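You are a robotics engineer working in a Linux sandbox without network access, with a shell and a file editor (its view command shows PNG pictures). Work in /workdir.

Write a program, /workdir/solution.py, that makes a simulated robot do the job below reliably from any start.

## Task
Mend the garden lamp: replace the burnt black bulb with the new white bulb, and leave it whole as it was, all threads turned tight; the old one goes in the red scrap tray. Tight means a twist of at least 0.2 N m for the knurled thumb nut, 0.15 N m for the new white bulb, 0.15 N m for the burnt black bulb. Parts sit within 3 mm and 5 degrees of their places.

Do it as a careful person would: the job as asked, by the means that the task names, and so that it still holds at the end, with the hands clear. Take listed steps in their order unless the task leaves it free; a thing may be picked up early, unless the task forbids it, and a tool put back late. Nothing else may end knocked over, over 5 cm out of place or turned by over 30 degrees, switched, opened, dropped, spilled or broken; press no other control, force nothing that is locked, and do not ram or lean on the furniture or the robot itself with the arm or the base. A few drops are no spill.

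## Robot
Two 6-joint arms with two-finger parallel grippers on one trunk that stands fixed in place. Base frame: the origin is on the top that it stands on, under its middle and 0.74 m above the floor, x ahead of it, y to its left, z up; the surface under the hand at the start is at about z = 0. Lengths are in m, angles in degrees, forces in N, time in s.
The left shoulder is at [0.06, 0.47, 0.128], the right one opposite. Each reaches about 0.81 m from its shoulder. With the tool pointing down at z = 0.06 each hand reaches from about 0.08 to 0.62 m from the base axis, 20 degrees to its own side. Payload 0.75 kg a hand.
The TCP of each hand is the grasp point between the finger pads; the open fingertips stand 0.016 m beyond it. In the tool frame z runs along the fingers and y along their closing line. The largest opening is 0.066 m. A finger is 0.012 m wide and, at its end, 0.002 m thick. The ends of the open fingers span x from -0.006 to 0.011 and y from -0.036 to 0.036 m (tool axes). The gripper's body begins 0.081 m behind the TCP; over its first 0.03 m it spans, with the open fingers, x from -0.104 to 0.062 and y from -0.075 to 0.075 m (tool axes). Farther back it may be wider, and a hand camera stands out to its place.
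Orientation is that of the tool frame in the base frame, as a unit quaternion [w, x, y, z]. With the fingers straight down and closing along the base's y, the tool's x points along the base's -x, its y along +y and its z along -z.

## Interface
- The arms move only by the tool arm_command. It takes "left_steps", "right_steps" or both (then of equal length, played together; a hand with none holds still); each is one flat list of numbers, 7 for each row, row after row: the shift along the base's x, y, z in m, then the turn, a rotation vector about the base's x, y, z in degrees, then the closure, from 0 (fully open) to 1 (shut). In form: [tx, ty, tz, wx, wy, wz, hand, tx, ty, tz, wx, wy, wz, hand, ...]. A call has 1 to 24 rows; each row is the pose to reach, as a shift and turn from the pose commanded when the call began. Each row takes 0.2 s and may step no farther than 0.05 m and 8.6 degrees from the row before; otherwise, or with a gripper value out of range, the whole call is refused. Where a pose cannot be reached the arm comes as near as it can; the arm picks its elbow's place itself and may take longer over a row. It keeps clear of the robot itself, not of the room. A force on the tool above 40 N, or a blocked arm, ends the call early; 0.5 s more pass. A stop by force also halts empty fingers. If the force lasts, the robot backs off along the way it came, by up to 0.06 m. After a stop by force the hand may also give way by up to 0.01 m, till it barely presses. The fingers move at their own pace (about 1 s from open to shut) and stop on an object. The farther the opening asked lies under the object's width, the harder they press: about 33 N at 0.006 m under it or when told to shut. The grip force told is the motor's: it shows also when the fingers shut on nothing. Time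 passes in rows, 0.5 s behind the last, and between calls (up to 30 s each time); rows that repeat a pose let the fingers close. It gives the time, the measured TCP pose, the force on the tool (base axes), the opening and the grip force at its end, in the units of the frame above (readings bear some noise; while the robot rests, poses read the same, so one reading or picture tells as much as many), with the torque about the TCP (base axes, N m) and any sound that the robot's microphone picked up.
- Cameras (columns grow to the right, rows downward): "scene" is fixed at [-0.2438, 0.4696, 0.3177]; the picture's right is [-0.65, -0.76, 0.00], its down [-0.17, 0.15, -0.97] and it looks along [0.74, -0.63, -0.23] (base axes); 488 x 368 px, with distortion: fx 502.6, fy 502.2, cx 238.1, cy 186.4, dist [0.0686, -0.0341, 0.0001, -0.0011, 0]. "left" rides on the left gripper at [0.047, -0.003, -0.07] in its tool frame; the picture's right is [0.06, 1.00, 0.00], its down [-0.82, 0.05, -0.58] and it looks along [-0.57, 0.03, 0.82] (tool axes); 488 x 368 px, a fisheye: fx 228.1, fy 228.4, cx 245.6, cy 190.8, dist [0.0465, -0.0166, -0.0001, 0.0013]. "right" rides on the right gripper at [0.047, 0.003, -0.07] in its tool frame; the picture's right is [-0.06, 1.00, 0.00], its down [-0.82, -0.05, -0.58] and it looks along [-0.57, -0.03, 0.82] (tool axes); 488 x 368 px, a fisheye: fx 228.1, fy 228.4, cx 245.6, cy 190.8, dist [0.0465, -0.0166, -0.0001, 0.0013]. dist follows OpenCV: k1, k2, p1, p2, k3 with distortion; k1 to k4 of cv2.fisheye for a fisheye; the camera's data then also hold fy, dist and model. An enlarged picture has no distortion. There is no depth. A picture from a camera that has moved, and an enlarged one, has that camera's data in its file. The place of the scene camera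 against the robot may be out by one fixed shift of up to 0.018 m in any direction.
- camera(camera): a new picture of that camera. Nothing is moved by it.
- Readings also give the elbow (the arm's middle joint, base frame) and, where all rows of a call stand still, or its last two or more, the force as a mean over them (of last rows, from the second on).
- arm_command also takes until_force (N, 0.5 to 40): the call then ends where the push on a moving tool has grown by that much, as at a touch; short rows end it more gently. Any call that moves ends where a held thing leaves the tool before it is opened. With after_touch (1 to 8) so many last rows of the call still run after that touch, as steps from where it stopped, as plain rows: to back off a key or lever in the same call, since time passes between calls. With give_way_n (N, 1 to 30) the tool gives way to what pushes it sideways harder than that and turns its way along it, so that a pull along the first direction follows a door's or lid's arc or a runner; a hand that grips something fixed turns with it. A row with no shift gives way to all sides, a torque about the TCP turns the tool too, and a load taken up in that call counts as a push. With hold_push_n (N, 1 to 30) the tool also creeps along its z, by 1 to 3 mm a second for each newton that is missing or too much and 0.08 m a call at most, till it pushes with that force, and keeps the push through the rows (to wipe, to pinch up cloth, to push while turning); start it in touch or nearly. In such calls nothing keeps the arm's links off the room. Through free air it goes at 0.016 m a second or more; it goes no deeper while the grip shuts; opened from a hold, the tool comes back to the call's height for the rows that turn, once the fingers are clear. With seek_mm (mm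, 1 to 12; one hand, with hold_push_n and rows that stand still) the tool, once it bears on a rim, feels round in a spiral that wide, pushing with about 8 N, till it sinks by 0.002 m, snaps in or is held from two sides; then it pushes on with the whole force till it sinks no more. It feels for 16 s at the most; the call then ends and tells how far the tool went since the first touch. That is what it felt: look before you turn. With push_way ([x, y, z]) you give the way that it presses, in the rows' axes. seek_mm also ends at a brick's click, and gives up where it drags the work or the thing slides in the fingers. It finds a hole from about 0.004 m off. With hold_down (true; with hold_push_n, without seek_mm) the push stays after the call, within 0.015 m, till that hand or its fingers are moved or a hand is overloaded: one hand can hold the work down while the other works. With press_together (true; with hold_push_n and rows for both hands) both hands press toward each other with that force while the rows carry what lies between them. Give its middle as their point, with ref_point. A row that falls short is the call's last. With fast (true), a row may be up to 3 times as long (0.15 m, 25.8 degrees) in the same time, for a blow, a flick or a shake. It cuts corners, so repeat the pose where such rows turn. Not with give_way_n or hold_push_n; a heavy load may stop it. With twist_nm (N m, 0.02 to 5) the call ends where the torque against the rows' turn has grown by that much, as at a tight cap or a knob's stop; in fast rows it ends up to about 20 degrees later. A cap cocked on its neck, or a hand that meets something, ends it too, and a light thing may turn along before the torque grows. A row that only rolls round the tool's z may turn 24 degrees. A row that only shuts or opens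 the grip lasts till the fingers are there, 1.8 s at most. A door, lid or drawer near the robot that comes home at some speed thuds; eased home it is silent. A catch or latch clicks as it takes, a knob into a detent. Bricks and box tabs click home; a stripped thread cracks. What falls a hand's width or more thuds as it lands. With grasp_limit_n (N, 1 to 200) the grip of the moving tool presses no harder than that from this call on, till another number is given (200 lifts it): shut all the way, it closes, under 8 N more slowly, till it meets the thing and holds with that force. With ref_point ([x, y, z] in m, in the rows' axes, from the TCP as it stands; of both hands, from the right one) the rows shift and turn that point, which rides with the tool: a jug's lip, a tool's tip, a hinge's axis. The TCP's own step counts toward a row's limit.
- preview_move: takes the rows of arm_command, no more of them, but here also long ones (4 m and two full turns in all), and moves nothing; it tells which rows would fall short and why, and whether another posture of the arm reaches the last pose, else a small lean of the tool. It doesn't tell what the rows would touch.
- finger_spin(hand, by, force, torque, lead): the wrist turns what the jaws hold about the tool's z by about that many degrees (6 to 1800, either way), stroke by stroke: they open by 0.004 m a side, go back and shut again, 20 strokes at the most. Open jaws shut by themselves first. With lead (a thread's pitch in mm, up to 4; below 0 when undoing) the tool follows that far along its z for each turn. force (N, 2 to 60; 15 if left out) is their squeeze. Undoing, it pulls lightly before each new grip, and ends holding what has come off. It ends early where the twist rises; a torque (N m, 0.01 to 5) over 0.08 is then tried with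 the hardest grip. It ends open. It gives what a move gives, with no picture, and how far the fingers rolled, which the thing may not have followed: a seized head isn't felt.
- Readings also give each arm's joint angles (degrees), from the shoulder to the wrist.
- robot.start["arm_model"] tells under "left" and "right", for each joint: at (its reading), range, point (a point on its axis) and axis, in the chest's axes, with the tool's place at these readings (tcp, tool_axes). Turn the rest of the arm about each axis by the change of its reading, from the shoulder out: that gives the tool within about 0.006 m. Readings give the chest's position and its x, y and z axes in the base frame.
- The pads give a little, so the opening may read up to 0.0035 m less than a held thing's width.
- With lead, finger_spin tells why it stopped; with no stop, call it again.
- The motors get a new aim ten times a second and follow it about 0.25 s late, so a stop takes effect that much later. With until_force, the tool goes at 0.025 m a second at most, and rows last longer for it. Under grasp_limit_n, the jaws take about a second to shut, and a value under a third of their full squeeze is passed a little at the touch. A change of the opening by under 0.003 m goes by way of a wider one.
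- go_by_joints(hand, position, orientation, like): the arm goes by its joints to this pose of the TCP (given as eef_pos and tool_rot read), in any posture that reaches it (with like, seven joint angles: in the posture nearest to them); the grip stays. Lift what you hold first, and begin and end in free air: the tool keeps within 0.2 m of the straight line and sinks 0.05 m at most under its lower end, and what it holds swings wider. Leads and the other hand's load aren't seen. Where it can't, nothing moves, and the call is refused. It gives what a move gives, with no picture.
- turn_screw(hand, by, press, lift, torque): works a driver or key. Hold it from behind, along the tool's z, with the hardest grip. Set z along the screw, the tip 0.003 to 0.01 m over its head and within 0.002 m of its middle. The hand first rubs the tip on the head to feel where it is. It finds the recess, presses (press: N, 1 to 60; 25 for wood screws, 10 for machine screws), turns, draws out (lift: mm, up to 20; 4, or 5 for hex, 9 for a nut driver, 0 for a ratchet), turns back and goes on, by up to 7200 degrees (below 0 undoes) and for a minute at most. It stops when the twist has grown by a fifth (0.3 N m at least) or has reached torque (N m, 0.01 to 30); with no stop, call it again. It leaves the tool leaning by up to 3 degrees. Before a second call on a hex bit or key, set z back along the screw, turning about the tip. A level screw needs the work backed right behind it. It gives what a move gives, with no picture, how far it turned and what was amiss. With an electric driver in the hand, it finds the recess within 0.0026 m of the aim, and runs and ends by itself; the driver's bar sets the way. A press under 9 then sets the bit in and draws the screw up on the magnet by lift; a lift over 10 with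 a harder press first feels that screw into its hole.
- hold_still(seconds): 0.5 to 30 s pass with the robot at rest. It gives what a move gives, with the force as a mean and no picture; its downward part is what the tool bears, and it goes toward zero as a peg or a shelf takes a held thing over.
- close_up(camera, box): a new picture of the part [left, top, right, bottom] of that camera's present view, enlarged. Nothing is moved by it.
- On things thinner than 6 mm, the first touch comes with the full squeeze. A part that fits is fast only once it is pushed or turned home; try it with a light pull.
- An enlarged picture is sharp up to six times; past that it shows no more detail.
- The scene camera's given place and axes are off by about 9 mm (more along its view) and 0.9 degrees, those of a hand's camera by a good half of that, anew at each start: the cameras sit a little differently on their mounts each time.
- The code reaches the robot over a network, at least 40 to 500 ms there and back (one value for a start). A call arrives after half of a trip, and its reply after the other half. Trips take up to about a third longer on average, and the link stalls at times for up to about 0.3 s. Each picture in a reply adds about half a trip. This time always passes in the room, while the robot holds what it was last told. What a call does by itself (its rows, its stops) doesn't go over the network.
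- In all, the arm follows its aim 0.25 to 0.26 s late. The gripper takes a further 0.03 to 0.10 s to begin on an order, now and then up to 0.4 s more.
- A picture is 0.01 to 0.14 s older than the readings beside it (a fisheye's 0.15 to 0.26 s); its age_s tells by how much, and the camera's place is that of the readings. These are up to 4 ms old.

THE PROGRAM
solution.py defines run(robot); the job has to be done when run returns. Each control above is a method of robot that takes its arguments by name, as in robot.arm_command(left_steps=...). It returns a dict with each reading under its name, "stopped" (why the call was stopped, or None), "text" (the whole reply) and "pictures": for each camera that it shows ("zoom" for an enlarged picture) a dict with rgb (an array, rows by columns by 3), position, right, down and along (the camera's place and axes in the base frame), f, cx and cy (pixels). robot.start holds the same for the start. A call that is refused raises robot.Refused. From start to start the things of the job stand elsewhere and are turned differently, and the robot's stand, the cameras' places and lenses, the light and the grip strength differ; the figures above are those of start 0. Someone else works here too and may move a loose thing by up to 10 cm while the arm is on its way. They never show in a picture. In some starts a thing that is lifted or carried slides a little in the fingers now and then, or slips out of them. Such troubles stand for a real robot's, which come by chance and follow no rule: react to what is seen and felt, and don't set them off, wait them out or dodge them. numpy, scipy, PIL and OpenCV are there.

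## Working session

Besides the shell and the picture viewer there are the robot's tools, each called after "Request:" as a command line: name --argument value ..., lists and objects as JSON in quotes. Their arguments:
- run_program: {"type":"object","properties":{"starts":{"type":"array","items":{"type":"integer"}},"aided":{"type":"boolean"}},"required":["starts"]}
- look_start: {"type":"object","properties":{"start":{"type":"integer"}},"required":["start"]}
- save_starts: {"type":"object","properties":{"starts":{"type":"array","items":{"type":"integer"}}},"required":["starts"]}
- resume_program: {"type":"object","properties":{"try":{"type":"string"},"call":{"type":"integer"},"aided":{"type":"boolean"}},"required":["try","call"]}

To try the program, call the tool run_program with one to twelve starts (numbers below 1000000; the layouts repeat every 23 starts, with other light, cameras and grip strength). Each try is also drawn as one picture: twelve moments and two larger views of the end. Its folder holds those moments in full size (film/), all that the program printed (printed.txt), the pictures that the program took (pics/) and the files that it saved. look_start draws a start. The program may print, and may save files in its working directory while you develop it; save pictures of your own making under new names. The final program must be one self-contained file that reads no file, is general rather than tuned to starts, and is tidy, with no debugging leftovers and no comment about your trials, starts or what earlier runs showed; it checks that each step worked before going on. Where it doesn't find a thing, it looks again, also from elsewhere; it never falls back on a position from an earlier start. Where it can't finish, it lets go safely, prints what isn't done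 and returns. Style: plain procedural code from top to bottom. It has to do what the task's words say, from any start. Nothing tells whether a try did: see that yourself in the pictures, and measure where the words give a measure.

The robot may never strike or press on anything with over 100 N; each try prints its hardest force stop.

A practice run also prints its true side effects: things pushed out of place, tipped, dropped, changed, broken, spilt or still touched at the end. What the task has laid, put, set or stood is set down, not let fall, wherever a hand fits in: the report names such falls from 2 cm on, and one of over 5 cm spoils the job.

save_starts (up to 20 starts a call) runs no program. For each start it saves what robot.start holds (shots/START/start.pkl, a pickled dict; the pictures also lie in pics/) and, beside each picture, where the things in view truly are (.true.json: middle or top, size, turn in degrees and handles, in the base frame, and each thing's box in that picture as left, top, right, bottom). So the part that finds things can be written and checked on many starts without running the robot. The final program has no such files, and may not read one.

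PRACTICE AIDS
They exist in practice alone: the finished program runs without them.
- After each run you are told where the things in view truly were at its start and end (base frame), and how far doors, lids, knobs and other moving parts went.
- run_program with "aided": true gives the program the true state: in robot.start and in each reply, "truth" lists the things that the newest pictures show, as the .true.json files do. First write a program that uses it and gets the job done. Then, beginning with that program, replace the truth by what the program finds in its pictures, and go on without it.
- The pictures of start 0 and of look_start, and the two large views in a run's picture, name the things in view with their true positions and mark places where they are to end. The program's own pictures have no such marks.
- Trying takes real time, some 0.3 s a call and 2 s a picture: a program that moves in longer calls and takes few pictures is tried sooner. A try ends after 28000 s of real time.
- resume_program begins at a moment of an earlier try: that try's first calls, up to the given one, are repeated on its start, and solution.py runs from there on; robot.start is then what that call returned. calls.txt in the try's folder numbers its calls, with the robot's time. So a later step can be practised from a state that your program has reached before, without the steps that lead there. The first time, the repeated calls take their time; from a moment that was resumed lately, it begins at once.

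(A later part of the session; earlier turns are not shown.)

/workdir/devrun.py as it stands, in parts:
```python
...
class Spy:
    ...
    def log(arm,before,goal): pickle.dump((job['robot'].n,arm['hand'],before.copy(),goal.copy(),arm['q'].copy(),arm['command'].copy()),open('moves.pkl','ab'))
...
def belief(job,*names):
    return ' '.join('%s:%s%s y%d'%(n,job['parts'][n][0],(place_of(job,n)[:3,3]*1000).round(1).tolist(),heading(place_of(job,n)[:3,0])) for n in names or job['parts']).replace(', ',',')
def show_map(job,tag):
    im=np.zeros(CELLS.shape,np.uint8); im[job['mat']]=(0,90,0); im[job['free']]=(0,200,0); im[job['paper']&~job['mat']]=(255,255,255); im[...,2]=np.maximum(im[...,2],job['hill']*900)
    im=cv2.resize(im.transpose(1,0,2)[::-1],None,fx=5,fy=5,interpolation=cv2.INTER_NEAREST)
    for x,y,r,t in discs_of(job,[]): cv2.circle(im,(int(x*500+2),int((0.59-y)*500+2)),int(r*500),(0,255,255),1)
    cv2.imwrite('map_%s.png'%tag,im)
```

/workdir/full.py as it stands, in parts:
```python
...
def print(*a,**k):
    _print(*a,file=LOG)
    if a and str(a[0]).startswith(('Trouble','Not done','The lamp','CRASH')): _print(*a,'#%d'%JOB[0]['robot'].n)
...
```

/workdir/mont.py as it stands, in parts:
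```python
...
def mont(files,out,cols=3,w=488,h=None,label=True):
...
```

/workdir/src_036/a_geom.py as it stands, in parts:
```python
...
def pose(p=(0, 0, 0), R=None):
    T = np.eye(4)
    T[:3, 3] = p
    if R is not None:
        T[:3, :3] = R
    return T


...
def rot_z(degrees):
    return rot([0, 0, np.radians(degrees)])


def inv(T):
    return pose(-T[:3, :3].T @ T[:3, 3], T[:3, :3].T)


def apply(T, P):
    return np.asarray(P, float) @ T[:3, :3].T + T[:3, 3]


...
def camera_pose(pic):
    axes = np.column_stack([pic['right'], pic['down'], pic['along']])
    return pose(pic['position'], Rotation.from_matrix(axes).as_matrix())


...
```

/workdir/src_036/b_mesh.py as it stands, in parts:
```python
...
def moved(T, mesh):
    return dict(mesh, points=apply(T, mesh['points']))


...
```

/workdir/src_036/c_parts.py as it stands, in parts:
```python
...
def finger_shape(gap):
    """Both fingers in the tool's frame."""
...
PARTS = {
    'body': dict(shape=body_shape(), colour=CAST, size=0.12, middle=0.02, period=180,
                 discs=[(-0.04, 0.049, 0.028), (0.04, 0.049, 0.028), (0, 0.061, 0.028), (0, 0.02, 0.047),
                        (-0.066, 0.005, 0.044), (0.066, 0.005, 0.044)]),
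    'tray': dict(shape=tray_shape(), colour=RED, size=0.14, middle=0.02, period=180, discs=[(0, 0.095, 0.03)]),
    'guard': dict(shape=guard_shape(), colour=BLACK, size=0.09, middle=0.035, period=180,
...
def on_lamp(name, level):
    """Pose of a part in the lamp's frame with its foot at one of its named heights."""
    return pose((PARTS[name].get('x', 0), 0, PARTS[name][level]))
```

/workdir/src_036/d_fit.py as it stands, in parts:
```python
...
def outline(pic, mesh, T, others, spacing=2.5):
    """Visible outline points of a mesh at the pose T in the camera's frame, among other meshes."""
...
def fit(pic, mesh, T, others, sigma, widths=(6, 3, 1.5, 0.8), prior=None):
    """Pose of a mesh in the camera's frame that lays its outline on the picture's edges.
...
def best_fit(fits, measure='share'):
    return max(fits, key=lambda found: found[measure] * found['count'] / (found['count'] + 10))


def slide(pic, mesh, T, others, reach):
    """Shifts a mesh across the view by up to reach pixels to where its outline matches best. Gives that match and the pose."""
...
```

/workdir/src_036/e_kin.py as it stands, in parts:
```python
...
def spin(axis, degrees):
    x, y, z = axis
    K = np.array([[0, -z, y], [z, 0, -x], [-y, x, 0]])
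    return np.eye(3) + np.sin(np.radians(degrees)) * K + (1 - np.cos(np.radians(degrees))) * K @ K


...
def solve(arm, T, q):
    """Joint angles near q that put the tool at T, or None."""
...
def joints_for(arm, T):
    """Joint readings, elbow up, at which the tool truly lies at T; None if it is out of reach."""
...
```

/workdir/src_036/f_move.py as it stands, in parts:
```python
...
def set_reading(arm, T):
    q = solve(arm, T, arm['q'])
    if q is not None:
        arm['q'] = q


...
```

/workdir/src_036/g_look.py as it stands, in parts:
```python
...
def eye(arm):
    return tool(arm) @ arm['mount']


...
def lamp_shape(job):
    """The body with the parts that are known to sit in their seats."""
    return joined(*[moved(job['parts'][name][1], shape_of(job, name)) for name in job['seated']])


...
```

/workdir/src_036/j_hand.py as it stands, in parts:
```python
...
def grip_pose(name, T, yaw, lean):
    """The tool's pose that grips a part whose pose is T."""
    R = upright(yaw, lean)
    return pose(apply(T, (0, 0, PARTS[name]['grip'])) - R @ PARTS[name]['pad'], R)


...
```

```bash
cd /workdir; head -60 runs/037_start110/log.txt | cut -c1-200; ls runs/037_start110 | head -60 | tr '\n' ' '; cat mont.py
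```

```text
    fit #0 search body 0.69 13
    fit #27 search body 0.20 45
    fit #29 search body 0.25 265
    fit #32 search body 0.85 113
    fit #32 lamp 0.83 111
    fit #37 lamp 0.83 370
    fit #40 lamp 0.85 498
    fit #43 lamp 0.83 408
    fit #45 lamp 0.90 501
Trouble while trying to find the lamp, the new bulb and the tray: the right hand gets no good view of the lamp
== saved t56 call 56 t 89.8 real 107
BACK body:lamp[178.4,64.3,0.3] y69 guard:lamp[178.4,64.3,29.3] y69 glass:lamp[178.4,64.3,21.3] y69 nut a:lamp[201.9,126.0,33.3] y69 nut b:lamp[154.9,2.6,33.3] y69 old bulb:lamp[178.4,64.3,21.3] y69 | 
    fit #56 search body 0.50 16
    fit #66 search body 0.95 272
    fit #66 lamp 0.94 279
    fit #71 lamp 0.88 305
Trouble while trying to find the lamp, the new bulb and the tray: the left hand gets no good view of the lamp
== saved t71 call 71 t 114.5 real 133
BACK body:lamp[184.7,63.9,-0.3] y70 guard:lamp[184.7,63.9,28.7] y70 glass:lamp[184.7,63.9,20.7] y70 nut a:lamp[206.9,126.1,32.7] y70 nut b:lamp[162.6,1.7,32.7] y70 old bulb:lamp[184.7,63.9,20.7] y70 |
    fit #71 search body 0.26 130
    fit #81 search body 0.96 274
    fit #81 lamp 0.95 276
    fit #86 lamp 0.88 304
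Trouble while trying to find the lamp, the new bulb and the tray: the left hand gets no good view of the lamp
== saved t86 call 86 t 139.7 real 159
BACK body:lamp[186.0,63.7,-0.4] y70 guard:lamp[186.0,63.7,28.6] y70 glass:lamp[186.0,63.7,20.6] y70 nut a:lamp[208.0,125.9,32.6] y70 nut b:lamp[164.0,1.5,32.6] y70 old bulb:lamp[186.0,63.7,20.6] y70 |
    fit #86 search body 0.44 18
    fit #96 search body 0.95 277
    fit #96 lamp 0.95 278
    fit #102 lamp 0.87 305
Trouble while trying to find the lamp, the new bulb and the tray: the left hand gets no good view of the lamp
== saved t102 call 102 t 166.0 real 184
BACK body:lamp[185.9,64.0,-0.5] y70 guard:lamp[185.9,64.0,28.5] y70 glass:lamp[185.9,64.0,20.5] y70 nut a:lamp[208.1,126.1,32.5] y70 nut b:lamp[163.6,1.8,32.5] y70 old bulb:lamp[185.9,64.0,20.5] y70 |
    fit #102 search body 0.39 18
    fit #112 search body 0.94 275
    fit #112 lamp 0.95 280
    fit #118 lamp 0.86 305
Trouble while trying to find the lamp, the new bulb and the tray: the left hand gets no good view of the lamp
== saved t118 call 118 t 192.1 real 213
BACK body:lamp[186.6,63.4,-0.7] y70 guard:lamp[186.6,63.4,28.3] y70 glass:lamp[186.6,63.4,20.3] y70 nut a:lamp[208.7,125.6,32.3] y70 nut b:lamp[164.6,1.2,32.3] y70 old bulb:lamp[186.6,63.4,20.3] y70 |
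    fit #118 search body 0.67 18
    fit #128 search body 0.95 274
    fit #128 lamp 0.95 272
    fit #133 lamp 0.87 305
Trouble while trying to find the lamp, the new bulb and the tray: the left hand gets no good view of the lamp
DONE take the hands away body:lamp[186.0,64.3,-0.2] y70 guard:lamp[186.0,64.3,28.8] y70 glass:lamp[186.0,64.3,20.8] y70 nut a:lamp[208.2,126.4,32.8] y70 nut b:lamp[163.7,2.1,32.8] y70 old bulb:lamp[18
== saved s01 call 135 t 222.4 real 249
Not done: find the lamp, the new bulb and the tray; take the nut a off; take the nut b off; take the guard off; take the glass off; put the old bulb in the tray; put the new bulb in; tighten the new b
calls.txt film film.png fits.pkl log.txt moves.pkl o0000_searchbody.jpg o0027_searchbody.jpg o0029_searchbody.jpg o0032_lamp.jpg o0032_searchbody.jpg o0037_lamp.jpg o0040_lamp.jpg o0043_lamp.jpg o0045_lamp.jpg o0056_searchbody.jpg o0066_lamp.jpg o0066_searchbody.jpg o0071_lamp.jpg o0071_searchbody.jpg o0081_lamp.jpg o0081_searchbody.jpg o0086_lamp.jpg o0086_searchbody.jpg o0096_lamp.jpg o0096_searchbody.jpg o0102_lamp.jpg o0102_searchbody.jpg o0112_lamp.jpg o0112_searchbody.jpg o0118_lamp.jpg o0118_searchbody.jpg o0128_lamp.jpg o0128_searchbody.jpg o0133_lamp.jpg pics printed.txt solution.py state_s01.pkl state_t102.pkl state_t118.pkl state_t56.pkl state_t71.pkl state_t86.pkl import sys,cv2,numpy as np
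def mont(files,out,cols=3,w=488,h=None,label=True):
    ims=[]
    for f in files:
        im=cv2.imread(f) if isinstance(f,str) else f
        s=w/im.shape[1]
        if h: s=min(s,h/im.shape[0])
        im=cv2.resize(im,None,fx=s,fy=s,interpolation=cv2.INTER_AREA if s<1 else cv2.INTER_CUBIC)
        if label and isinstance(f,str): cv2.putText(im,f.split('/')[-1][:-4],(4,14),0,0.45,(0,255,255),1)
        ims.append(im)
    H=max(i.shape[0] for i in ims)
    ims=[cv2.copyMakeBorder(i,0,H-i.shape[0],0,w-i.shape[1],0) for i in ims]
    while len(ims)%cols: ims.append(np.zeros_like(ims[0]))
    cv2.imwrite(out,np.vstack([np.hstack(ims[i:i+cols]) for i in range(0,len(ims),cols)]))
if __name__=='__main__':
    mont(sys.argv[4:],sys.argv[1],int(sys.argv[2]),int(sys.argv[3]))
```

```bash
cd /workdir; cat > t28.py <<'E'
import sys,pickle,glob
exec(''.join(open(f).read() for f in sorted(glob.glob('/workdir/src/[a-y]_*.py')))+open('devrun.py').read())
n,job=pickle.load(open('runs/%s/state_%s.pkl'%(sys.argv[1],sys.argv[2]),'rb'))
show_map(job,'x')
print(job['x'].round(1)); print(belief(job))
E
python3 t28.py 037_start110 t56; python3 mont.py m.png 3 488 map_x.png runs/037_start110/pics/0{2,3,4,5}*_left.png; ls runs/037_start110/pics/*.png | xargs -n1 basename | tr '\n' ' '
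```

```text
[ -0.6  -0.4   0.2   2.6   1.    0.3  -0.1  -0.1   0.   -3.4   5.5   3.6   0.6   0.3   0.2  -1.2  -1.1   0.6  -0.1  -0.    0.3  -4.7   0.8   1.8 178.6  64.2  69.2]
body:lamp[178.4,64.3,0.3] y69 guard:lamp[178.4,64.3,29.3] y69 glass:lamp[178.4,64.3,21.3] y69 nut a:lamp[201.9,126.0,33.3] y69 nut b:lamp[154.9,2.6,33.3] y69 old bulb:lamp[178.4,64.3,21.3] y69
000_left.png 000_right.png 000_scene.png 006_left.png 008_left.png 013_left.png 017_left.png 020_left.png 023_left.png 026_left.png 033_right.png 035_right.png 039_right.png 045_left.png 049_left.png 053_left.png 056_left.png 060_left.png 065_left.png 069_left.png 074_left.png 081_right.png 087_left.png 092_left.png 099_right.png 105_left.png 110_left.png 117_right.png 124_left.png 129_left.png 136_right.png 143_left.png 147_left.png 154_right.png 160_left.png [ WARN:0@0.045] global loadsave.cpp:275 findDecoder imread_('runs/037_start110/pics/03*_left.png'): can't open/read file: check file path/integrity
Traceback (most recent call last):
  File "/workdir/mont.py", line 16, in <module>
    mont(sys.argv[4:],sys.argv[1],int(sys.argv[2]),int(sys.argv[3]))
    ~~~~^^^^^^^^^^^^^^^^^^^^^^^^^^^^^^^^^^^^^^^^^^^^^^^^^^^^^^^^^^^^
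  File "/workdir/mont.py", line 6, in mont
    s=w/im.shape[1]
        ^^^^^^^^
AttributeError: 'NoneType' object has no attribute 'shape'
```

View /workdir/m.png

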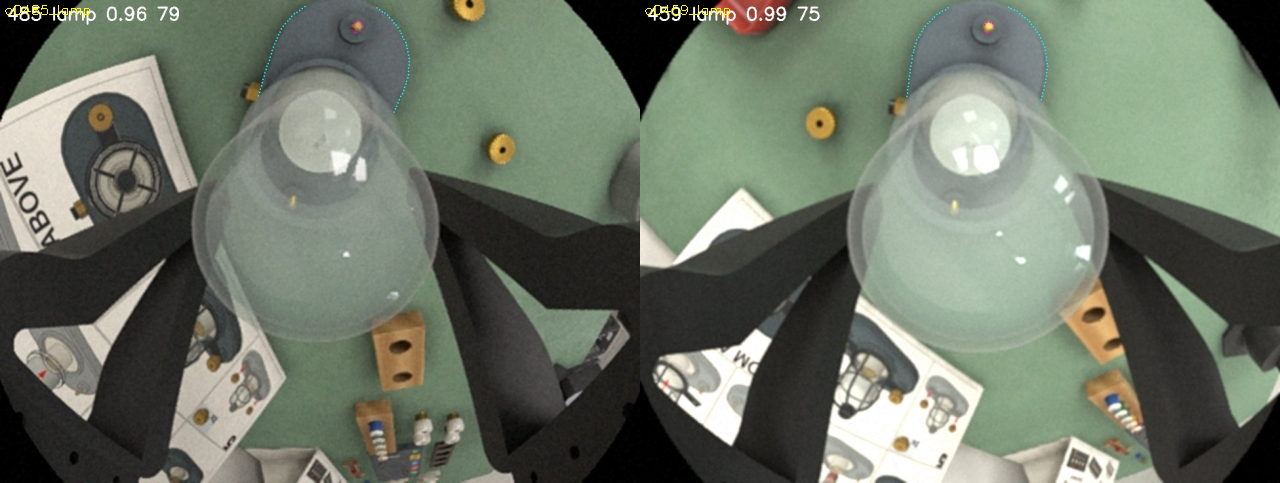

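```bash
cd /workdir; R=runs/037_start110; python3 mont.py m.png 3 440 map_x.png $R/o0032_lamp.jpg $R/o0043_lamp.jpg $R/o0045_lamp.jpg $R/pics/000_left.png $R/pics/053_left.png $R/pics/056_left.png $R/pics/060_left.png $R/o0071_lamp.jpg
```

```text
(no output)
```

View /workdir/m.png

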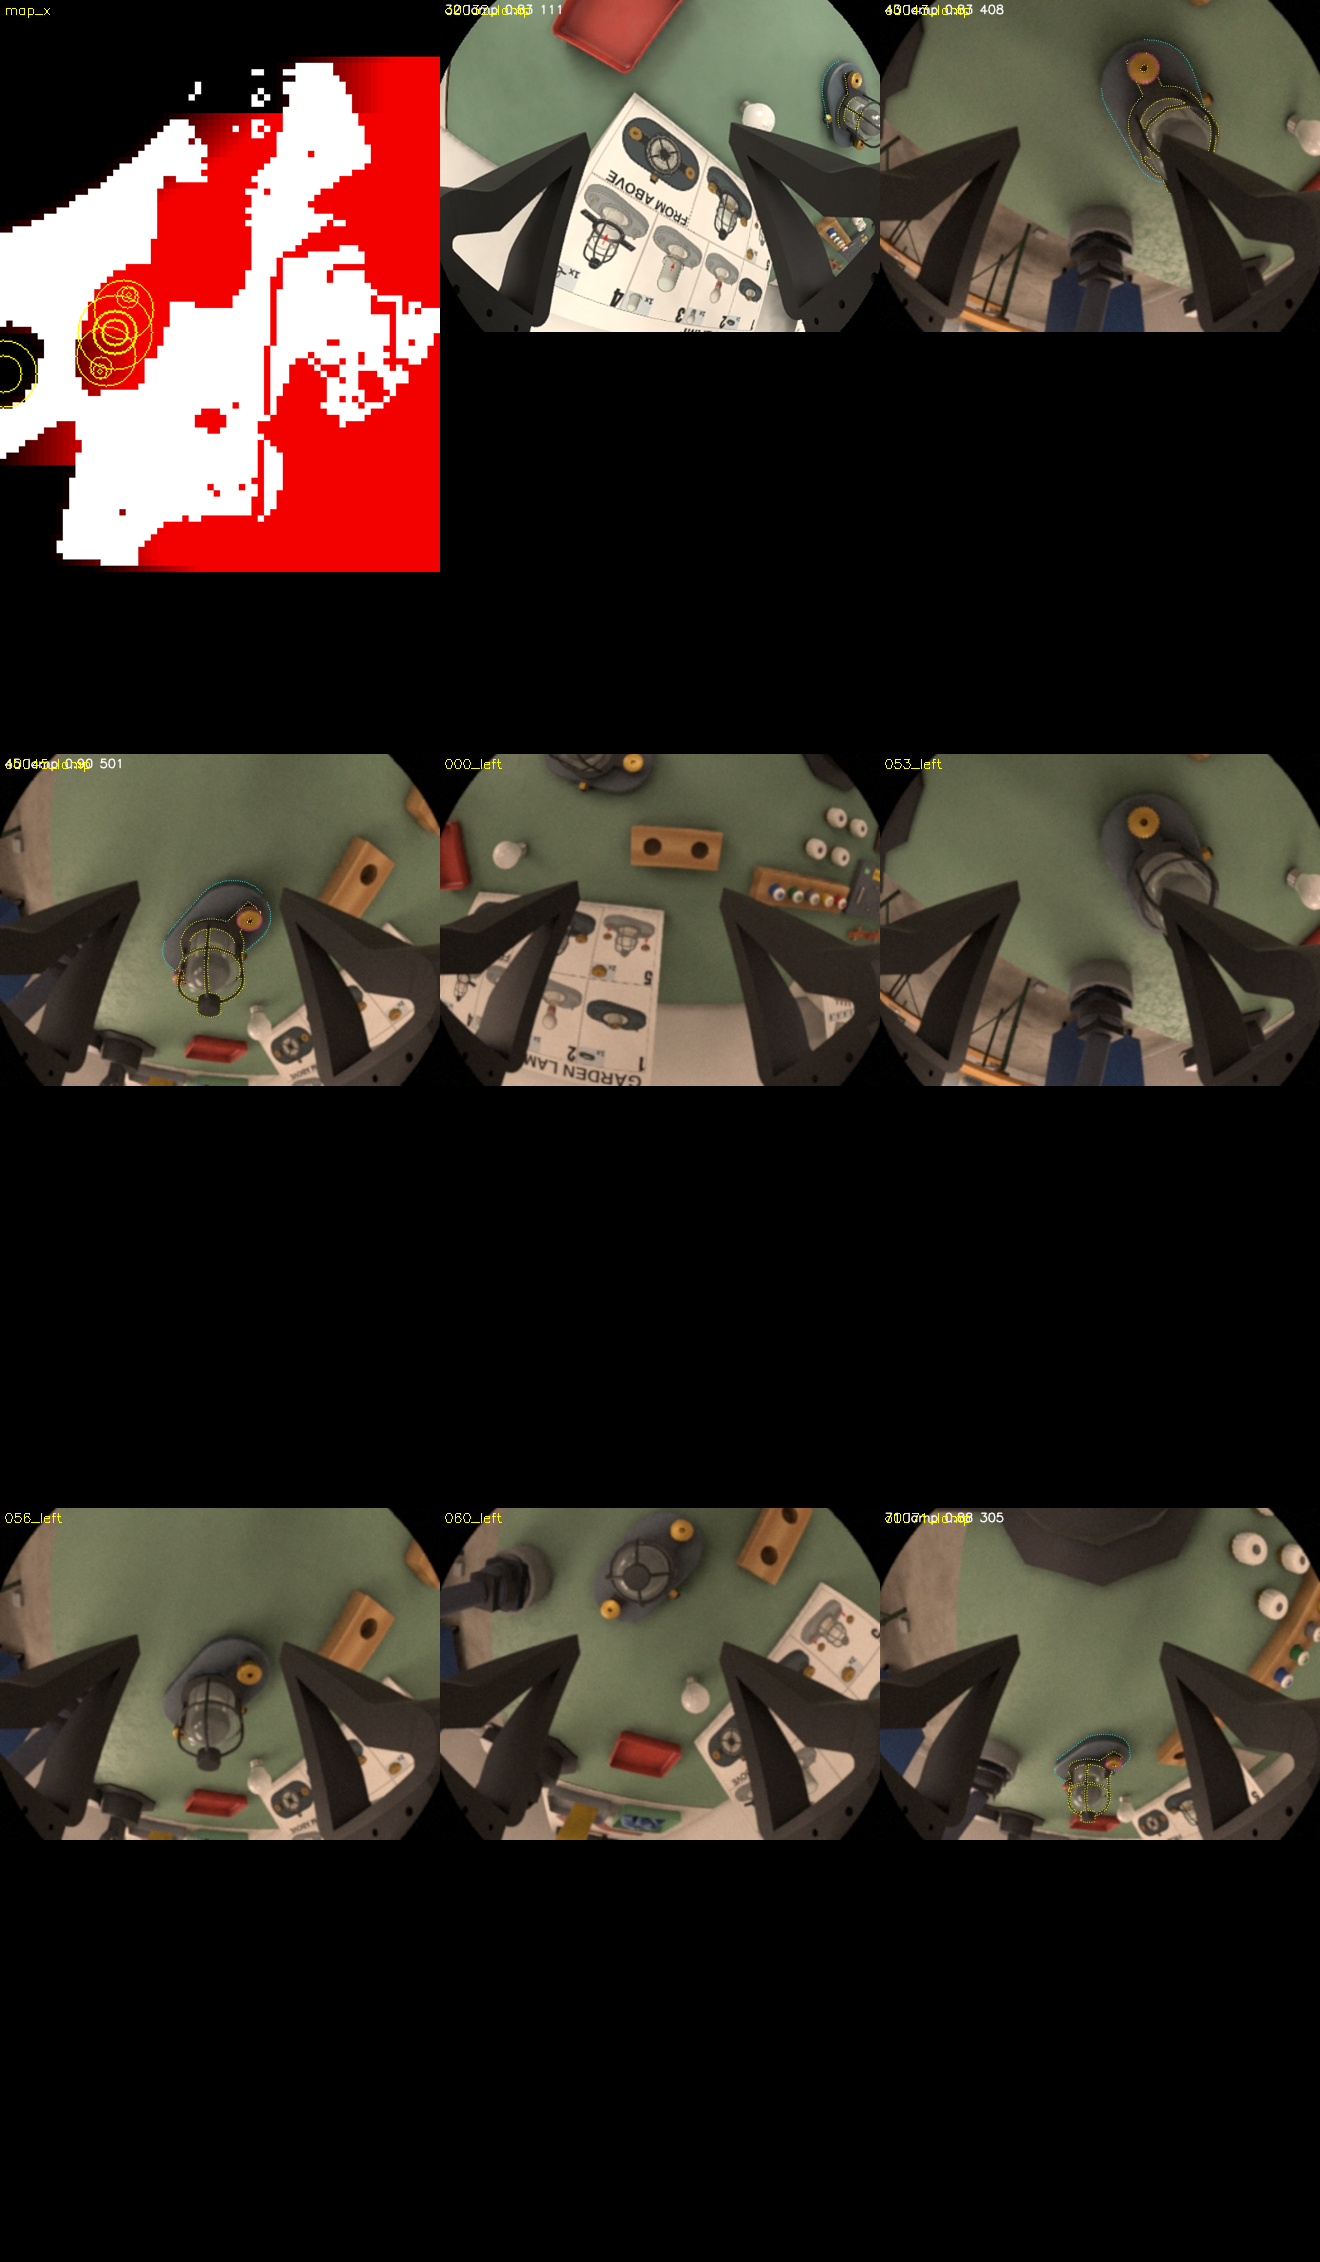

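Request:
save_starts --starts '[200,201,202,203,204,205,206,207,208,209,210,211,212,213,214,215,216,217,218,219]'

```text
shots/200: start.pkl, pics/000_scene.true.json, pics/000_right.true.json, pics/000_left.true.json
shots/201: start.pkl, pics/000_scene.true.json, pics/000_right.true.json, pics/000_left.true.json
shots/202: start.pkl, pics/000_scene.true.json, pics/000_right.true.json, pics/000_left.true.json
shots/203: start.pkl, pics/000_scene.true.json, pics/000_right.true.json, pics/000_left.true.json
shots/204: start.pkl, pics/000_scene.true.json, pics/000_right.true.json, pics/000_left.true.json
shots/205: start.pkl, pics/000_scene.true.json, pics/000_right.true.json, pics/000_left.true.json
shots/206: start.pkl, pics/000_scene.true.json, pics/000_right.true.json, pics/000_left.true.json
shots/207: start.pkl, pics/000_scene.true.json, pics/000_right.true.json, pics/000_left.true.json
shots/208: start.pkl, pics/000_scene.true.json, pics/000_right.true.json, pics/000_left.true.json
shots/209: start.pkl, pics/000_scene.true.json, pics/000_right.true.json, pics/000_left.true.json
shots/210: start.pkl, pics/000_scene.true.json, pics/000_right.true.json, pics/000_left.true.json
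shots/211: start.pkl, pics/000_scene.true.json, pics/000_right.true.json, pics/000_left.true.json
shots/212: start.pkl, pics/000_scene.true.json, pics/000_right.true.json, pics/000_left.true.json
shots/213: start.pkl, pics/000_scene.true.json, pics/000_right.true.json, pics/000_left.true.json
shots/214: start.pkl, pics/000_scene.true.json, pics/000_right.true.json, pics/000_left.true.json
shots/215: start.pkl, pics/000_scene.true.json, pics/000_right.true.json, pics/000_left.true.json
shots/216: start.pkl, pics/000_scene.true.json, pics/000_right.true.json, pics/000_left.true.json
shots/217: start.pkl, pics/000_scene.true.json, pics/000_right.true.json, pics/000_left.true.json
shots/218: start.pkl, pics/000_scene.true.json, pics/000_right.true.json, pics/000_left.true.json
shots/219: start.pkl, pics/000_scene.true.json, pics/000_right.true.json, pics/000_left.true.json
```

```bash
cd /workdir; cat > t29.py <<'E'
import sys,glob,cv2,numpy as np,collections
def ref(rgb):
    r,g,b=np.moveaxis(cv2.GaussianBlur(rgb.astype(np.float32),(0,0),1.0)+1,-1,0)
    lit=g>50; gr=np.log(g*g/(r*b))
    top=np.percentile(gr[lit],92)
    m=lit&(abs(gr-top+0.05)<0.08)
    old=(g>1.07*r)&(g>1.12*b)&(g>50)
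    return [np.median(v[m]) for v in (r/g,b/g,g)]+[m.mean(),old.mean()]
for d in sorted(glob.glob('runs/036_*')):
    for h in ('left','right'):
        fs=sorted(glob.glob(d+'/pics/*_%s.png'%h))[::3]
        a=np.array([ref(cv2.imread(f)[:,:,::-1]) for f in fs])
        print(d[-3:],h[0],len(a),' | '.join('%.2f %.2f %.2f'%tuple(np.percentile(a[:,k],[0,50,100])) if k!=2 else '%d %d %d'%tuple(np.percentile(a[:,k],[0,50,100])) for k in range(5)))
E
python3 t29.py
```

```text
100 l 6 0.87 0.87 0.87 | 0.78 0.79 0.79 | 100 116 122 | 0.22 0.35 0.41 | 0.24 0.35 0.42
100 r 37 0.83 0.83 0.84 | 0.81 0.82 0.82 | 112 129 138 | 0.35 0.38 0.56 | 0.35 0.39 0.57
101 l 3 0.85 0.85 0.85 | 0.81 0.81 0.82 | 127 134 140 | 0.26 0.34 0.35 | 0.27 0.35 0.35
101 r 43 0.84 0.85 0.87 | 0.81 0.82 0.84 | 118 136 156 | 0.15 0.34 0.53 | 0.16 0.35 0.54
102 l 13 0.83 0.84 0.84 | 0.82 0.82 0.82 | 108 121 129 | 0.26 0.38 0.41 | 0.29 0.40 0.44
102 r 32 0.86 0.87 0.88 | 0.78 0.79 0.79 | 110 125 140 | 0.29 0.37 0.53 | 0.29 0.38 0.53
103 l 13 0.83 0.83 0.83 | 0.82 0.83 0.83 | 109 119 128 | 0.30 0.40 0.56 | 0.31 0.43 0.58
103 r 29 0.85 0.85 0.86 | 0.81 0.82 0.84 | 106 119 137 | 0.29 0.38 0.51 | 0.29 0.38 0.51
104 l 6 0.84 0.85 0.85 | 0.80 0.81 0.82 | 118 140 146 | 0.26 0.35 0.43 | 0.28 0.36 0.46
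104 r 36 0.85 0.86 0.86 | 0.80 0.81 0.83 | 120 138 166 | 0.34 0.43 0.55 | 0.35 0.44 0.56
105 l 3 0.84 0.84 0.85 | 0.78 0.78 0.80 | 128 131 139 | 0.34 0.36 0.40 | 0.37 0.38 0.40
105 r 39 0.85 0.85 0.87 | 0.79 0.80 0.81 | 103 133 152 | 0.16 0.36 0.59 | 0.16 0.38 0.60
106 l 11 0.81 0.81 0.81 | 0.83 0.84 0.84 | 137 144 163 | 0.30 0.43 0.51 | 0.31 0.44 0.51
106 r 36 0.84 0.85 0.85 | 0.81 0.81 0.82 | 105 136 148 | 0.33 0.41 0.46 | 0.35 0.42 0.47
107 l 16 0.83 0.84 0.85 | 0.80 0.81 0.82 | 114 147 157 | 0.28 0.40 0.52 | 0.31 0.44 0.55
107 r 31 0.84 0.85 0.86 | 0.76 0.77 0.77 | 88 114 129 | 0.31 0.39 0.48 | 0.32 0.41 0.59
108 l 3 0.84 0.84 0.84 | 0.81 0.81 0.81 | 130 139 141 | 0.29 0.37 0.40 | 0.31 0.39 0.40
108 r 39 0.81 0.82 0.83 | 0.83 0.84 0.85 | 117 135 152 | 0.29 0.37 0.55 | 0.29 0.37 0.56
109 l 17 0.85 0.86 0.86 | 0.80 0.81 0.82 | 118 142 161 | 0.35 0.38 0.50 | 0.37 0.41 0.53
109 r 26 0.84 0.85 0.85 | 0.80 0.81 0.81 | 120 143 156 | 0.30 0.42 0.55 | 0.32 0.43 0.56
110 l 10 0.97 0.97 0.98 | 0.73 0.74 0.75 | 92 107 116 | 0.33 0.41 0.46 | 0.00 0.00 0.00
110 r 4 0.87 0.87 0.87 | 0.79 0.79 0.80 | 124 134 140 | 0.32 0.37 0.41 | 0.31 0.36 0.41
111 l 41 0.83 0.84 0.84 | 0.82 0.83 0.84 | 108 131 152 | 0.25 0.40 0.57 | 0.26 0.39 0.59
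111 r 8 0.84 0.85 0.85 | 0.82 0.83 0.83 | 141 159 186 | 0.24 0.35 0.40 | 0.24 0.36 0.40
```

```bash
cd /workdir; cat > t30.py <<'E'
import sys,glob,cv2,numpy as np,pickle
exec(open('t29.py').read().split('for d in')[0])
rows=[]
for f in glob.glob('shots/*/start.pkl'):
    s=pickle.load(open(f,'rb'))
    for h in ('left','right'):
        rgb=s['pictures'][h]['rgb']; v=ref(rgb); g=rgb[...,1].astype(np.float32)
        sharp=np.percentile(np.hypot(*np.gradient(g)),99.7)/v[2]
        noise=np.median(np.abs(g-cv2.GaussianBlur(g,(0,0),1.5))[100:250,150:350])
        rows.append((int(f.split('/')[1]),h[0],*v,sharp,noise))
a=np.array([r[2:] for r in rows]); print(len(a)); print(np.percentile(a,[0,5,50,95,100],axis=0).round(2))
med=np.median(a,0); mad=np.median(abs(a-med),0)*1.5
for r,v in sorted(zip(rows,a),key=lambda t:t[0][0]):
    z=abs(v-med)/mad
    if z[[0,1,2,5,6]].max()>3: print(r[0],r[1],v.round(2))
E
python3 t30.py
```

```text
92
[[  0.8    0.77  94.97   0.25   0.25   0.41   0.59]
 [  0.81   0.78 109.58   0.28   0.29   0.44   0.66]
 [  0.84   0.81 126.89   0.37   0.37   0.58   1.12]
 [  0.88   0.84 149.27   0.42   0.41   0.75   1.94]
 [  0.9    0.86 154.97   0.45   0.45   0.82   2.31]]
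7 r [  0.84   0.8  117.7    0.31   0.32   0.61   2.31]
```

```bash
cd /workdir; R=runs/036_start104; tail -45 $R/calls.txt | awk '{printf "%s:%s:%s ", $1,$2,$4}'; echo; ls $R/pics/*.png | tail -12 | xargs -n1 basename | tr '\n' ' '; python3 mont.py m.png 4 360 $(ls $R/pics/*.png | tail -12); grep -n -B6 -A3 "stopped on its way" runs/037_start101/log.txt | cut -c1-330
```

```text
650:1104.9:camera 651:1106.9:arm_command 652:1108.1:arm_command 653:1108.3:camera 654:1111.4:arm_command 655:1112.6:arm_command 656:1112.9:camera 657:1115.6:arm_command 658:1120.6:arm_command 659:1123.0:arm_command 660:1123.2:camera 661:1125.1:arm_command 662:1126.3:arm_command 663:1126.5:camera 664:1128.9:arm_command 665:1130.4:arm_command 666:1130.6:camera 667:1132.3:arm_command 668:1133.7:arm_command 669:1134.8:arm_command 670:1136.0:arm_command 671:1137.2:arm_command 672:1137.4:camera 673:1139.3:arm_command 674:1140.7:arm_command 675:1141.9:arm_command 676:1142.1:camera 677:1144.0:arm_command 678:1145.4:arm_command 679:1146.7:arm_command 680:1148.1:arm_command 681:1152.1:arm_command 682:1154.1:arm_command 683:1154.3:camera 684:1156.0:arm_command 685:1157.1:arm_command 686:1158.3:arm_command 687:1159.5:arm_command 688:1160.7:arm_command 689:1161.9:arm_command 690:1163.1:arm_command 691:1164.3:arm_command 692:1166.3:arm_command 693:1168.7:arm_command 694:1171.7:arm_command 
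691_right.png 695_right.png 700_right.png 705_right.png 708_right.png 711_right.png 715_right.png 718_right.png 721_right.png 728_right.png 732_right.png 739_right.png 74-    fit #126 follows 0.84 285
75-   risen 0.0001 0.0049 #126 t305
76-    fit #128 follows 0.87 326
77-   risen -0.0002 0.0149 #128 t307
78-    fit #128 nut a 0.81 94
79-   #129 arm_command: stopped in row 5 (right hand): the held thing left the tool; the commanded pose is now the measured one STOP stopped in row 5 (right hand): the held 
80:Trouble while trying to take the nut a off: the right arm was stopped on its way
81-== saved t130 call 130 t 311.6 real 410
82-BACK body:lamp[301.2,-105.0,0.3] y67 guard:lamp[301.2,-105.0,29.3] y67 glass:lamp[301.2,-105.0,21.3] y67 nut a:right[327.6,-43.4,118.1] y67 nut b:lamp[276.1,-166.1,33.3] y67 old bulb:lamp[301.2,-105.0,21.3] y67 tray:table[313.6,-361.2,6.1] y90 new bulb:table[159.4,-7.6,-0.0] y0 | body[306,-107,24] y-113 t0 guard[300,-106,78] 
83-    fit #136 lamp 0.78 344
```

View /workdir/m.png

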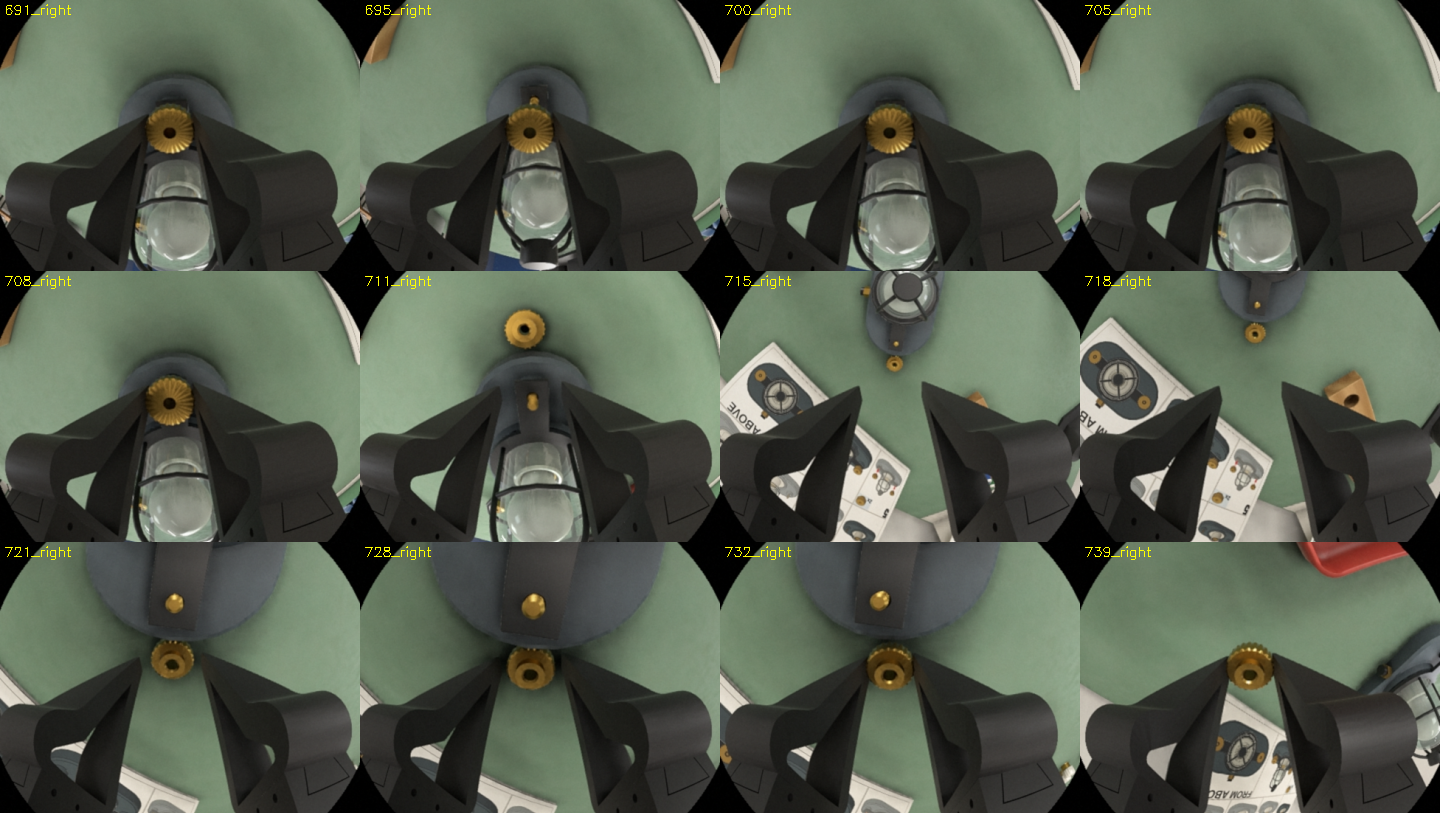

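```bash
cd /workdir; R=runs/036_start104; ls $R/pics/*.png | tail -22 | xargs -n1 basename | tr '\n' ' '; python3 - <<'E'
import cv2,glob,numpy as np
from mont import mont
fs=sorted(glob.glob('/workdir/runs/036_start104/pics/*_right.png'))[-18:-6]
ims=[]
for f in fs:
    im=cv2.resize(cv2.imread(f)[85:245,150:320],None,fx=2,fy=2,interpolation=cv2.INTER_CUBIC); cv2.putText(im,f[-13:-10],(4,16),0,0.6,(0,255,255),2); ims.append(im)
mont(ims,'/workdir/m.png',4,340)
E
sed -n 610,680p $R/calls.txt | awk '{printf "%s%s ", $1,substr($4,1,1)}'; grep -h "put_on nut" runs/037_start104/log.txt | cut -c1-120
```

```text
643_right.png 653_right.png 655_right.png 659_right.png 664_right.png 668_right.png 671_right.png 677_right.png 682_right.png 688_right.png 691_right.png 695_right.png 700_right.png 705_right.png 708_right.png 711_right.png 715_right.png 718_right.png 721_right.png 728_right.png 732_right.png 739_right.png 610c 611a 612a 613a 614c 615a 616a 617c 618a 619a 620a 621a 622a 623c 624a 625a 626a 627a 628c 629a 630a 631a 632a 633c 634a 635a 636c 637a 638a 639a 640c 641a 642a 643a 644a 645c 646a 647a 648a 649a 650c 651a 652a 653c 654a 655a 656c 657a 658a 659a 660c 661a 662a 663c 664a 665a 666c 667a 668a 669a 670a 671a 672c 673a 674a 675a 676c 677a 678a 679a 680a    put_on nut a True [ 0.7  0.1 28. ] [-0.2  0.1  0.5] #575 t1024
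   put_on nut a True [ 0.7 -0.5  8.9] [-0.1 -0.  -0.1] #580 t1030
   put_on nut a True [-0.7 -0.6  0.6] [-0.4  0.4 -0.1] #585 t1036
   put_on nut b True [-2.2 -3.1 25.2] [-0.4  0.1  0. ] #635 t1145
   put_on nut b True [-1.8 -0.6  6.8] [-0.3  0.1  0.3] #641 t1153
   put_on nut b True [ 0.4 -0.4  7.8] [-0.   0.1  0. ] #646 t1159
   put_on nut b True [-0.4 -0.5  0.3] [-0.1  0.3 -0.1] #652 t1166
```

View /workdir/m.png

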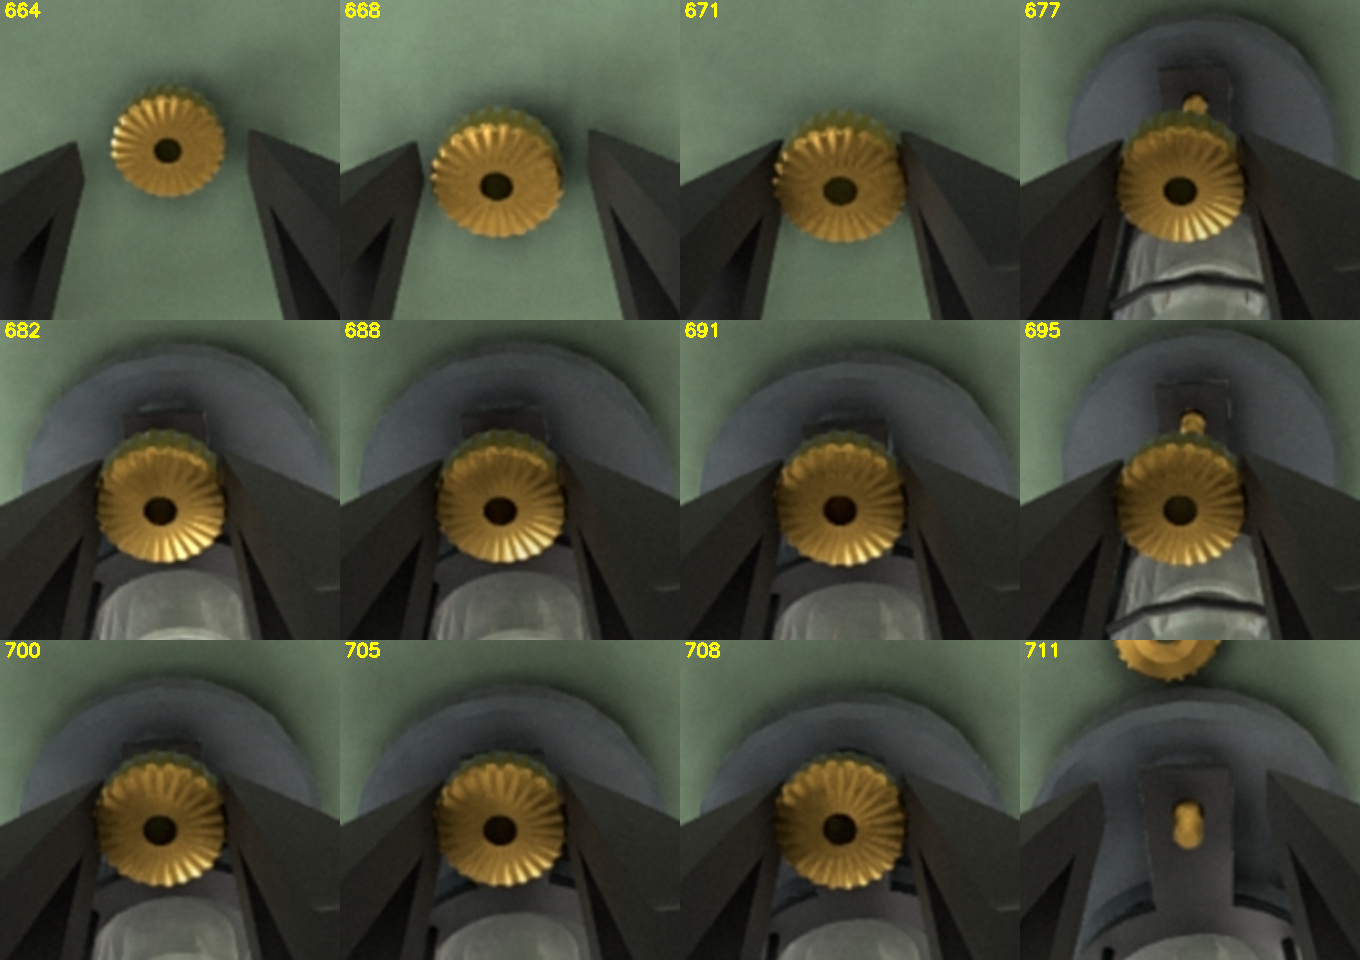

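```bash
cd /workdir; cat runs/036_start104/pics/708_right.json | head -c 600; echo; cat > t31.py <<'E'
import sys,pickle,glob,json
exec(''.join(open(f).read() for f in sorted(glob.glob('/workdir/src/[a-y]_*.py')))+open('devrun.py').read())
from mont import mont
n,job=pickle.load(open('runs/037_start104/state_s10.pkl','rb'))
arm=job['arms']['right']; print(job['seated'])
def load(run,k):
    p=json.load(open('runs/%s/pics/%03d_right.json'%(run,k))); p['rgb']=cv2.imread('runs/%s/pics/%03d_right.png'%(run,k))[:,:,::-1].copy(); return p
shape=lamp_shape(job); nut=PARTS['nut a']['shape']
fing=moved(inv(arm['mount']),finger_shape(0.0245))
Tn=inv(arm['mount'])@inv(grip_pose('nut a',pose(),0,0))
ims=[]
for k in (677,682,688,691,695,700,705,708):
    pic=load('036_start104',k)
    set_reading(arm,camera_pose(pic)@inv(arm['nominal'])) if k>677 else arm.update(q=solve(arm,camera_pose(pic)@inv(arm['nominal']),joints_for(arm,camera_pose(pic)@inv(arm['nominal']))))
    f0=fit(pic,nut,Tn,[fing],[0.3,0.3,0.01,3,3,3],(4,2,1.2,0.8))
    pivot=inv(arm['mount'])@pose(PARTS['nut a']['pad'])
    sw=[fit(pic,nut,pivot@pose(R=spin((0,1,0),a))@inv(pivot)@f0['T'],[fing],[5,5,0.01,4,4,4],(4,2,1.2,0.8)) for a in (-22,-10,0,10,22)]
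    f=best_fit(sw,'even')
    others=[fing,moved(f['T'],nut)]
    T=inv(eye(arm))@pose((0.315,-0.08,0),rot_z(42))
    T=slide(pic,shape,T,others,24)[1]
    L=fit(pic,shape,T,others,[1,1,8,12,12,3],(6,4,3,1.5,0.8,0.8))
    def rel(F):
        M=inv(on_lamp('nut a','rest'))@inv(L['T'])@F['T']; return '%s tilt %s sh %.2f ev %.2f n%d'%((M[:3,3]*1000).round(1),np.degrees(M[:2,2]).round(0),F['share'],F['even'],F['count'])
    print(k,'lamp %.2f'%L['share'],'rigid',rel(f0),'| swung',rel(f), 'tcp',(apply(inv(on_lamp('nut a','rest'))@inv(L['T'])@inv(arm['mount']),PARTS['nut a']['pad'])*1000).round(1))
    im=cv2.resize(pic['rgb'][:,:,::-1],None,fx=3,fy=3,interpolation=cv2.INTER_CUBIC)
    for sh,F,o,c in ((shape,L,others,(255,255,0)),(nut,f0,[fing],(0,0,255)),(nut,f,[fing],(0,255,0))):
        for p in outline(pic,sh,F['T'],o,2.5)['uv']:
            q=np.round(3*p+1).astype(int); im[q[1]:q[1]+2,q[0]:q[0]+2]=c
    ims.append(im[255:735,450:960])
mont(ims,'m.png',4,400)
E
python3 t31.py
```

```text
{"position": [0.3974, -0.0018, 0.1338], "right": [0.5948, -0.8022, 0.0516], "down": [-0.7041, -0.489, 0.5149], "along": [-0.3878, -0.3427, -0.8557], "f": 228.1, "cx": 245.6, "cy": 190.8, "fy": 228.4, "dist": [0.0465, -0.0166, -0.0001, 0.0013], "model": "fisheye", "age_s": 0.22}
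['body', 'new bulb', 'glass', 'guard']
677 lamp 0.76 rigid [-0.2  1.3 28.3] tilt [-1. -1.] sh 0.75 ev 0.81 n99 | swung [-1.4  1.5 27.4] tilt [ 2. -1.] sh 0.77 ev 0.83 n96 tcp [-0.   0.9 38.6]
682 lamp 0.77 rigid [ 0.2 -0.1  6.6] tilt [-1. -1.] sh 0.76 ev 0.83 n97 | swung [-1.2  0.   5.5] tilt [ 3. -1.] sh 0.77 ev 0.83 n96 tcp [ 0.4 -0.4 16.7]
688 lamp 0.74 rigid [ 0.  -0.4  5.8] tilt [-1. -1.] sh 0.76 ev 0.82 n99 | swung [ 0.5 -0.6  6.2] tilt [-1.  0.] sh 0.79 ev 0.84 n100 tcp [-0.4 -0.6 15.1]
691 lamp 0.77 rigid [-1.   0.7  0.7] tilt [-1. -1.] sh 0.75 ev 0.65 n97 | swung [-2.7  1.   0.6] tilt [10. -3.] sh 0.76 ev 0.79 n96 tcp [ 1.2 -0.1 12.4]
695 lamp 0.76 rigid [-3.5  1.3 24.2] tilt [-1. -0.] sh 0.75 ev 0.63 n97 | swung [-4.8  1.5 24.4] tilt [ 9. -2.] sh 0.82 ev 0.84 n96 tcp [-1.4  0.5 35.9]
700 lamp 0.82 rigid [ 1.  -0.1  7.6] tilt [-3.  2.] sh 0.78 ev 0.67 n97 | swung [-1.  -0.   7.4] tilt [9. 1.] sh 0.81 ev 0.84 n95 tcp [ 2.7 -0.2 19.4]
705 lamp 0.73 rigid [1.9 0.2 1.6] tilt [-3.  2.] sh 0.76 ev 0.65 n98 | swung [0.4 0.4 1.6] tilt [7. 1.] sh 0.80 ev 0.84 n96 tcp [ 3.5  0.2 13.4]
708 lamp 0.78 rigid [4.7 0.5 2.8] tilt [-3.  2.] sh 0.79 ev 0.64 n99 | swung [2.5 0.5 2.6] tilt [10.  2.] sh 0.93 ev 0.95 n100 tcp [ 5.4  0.5 12.7]
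```

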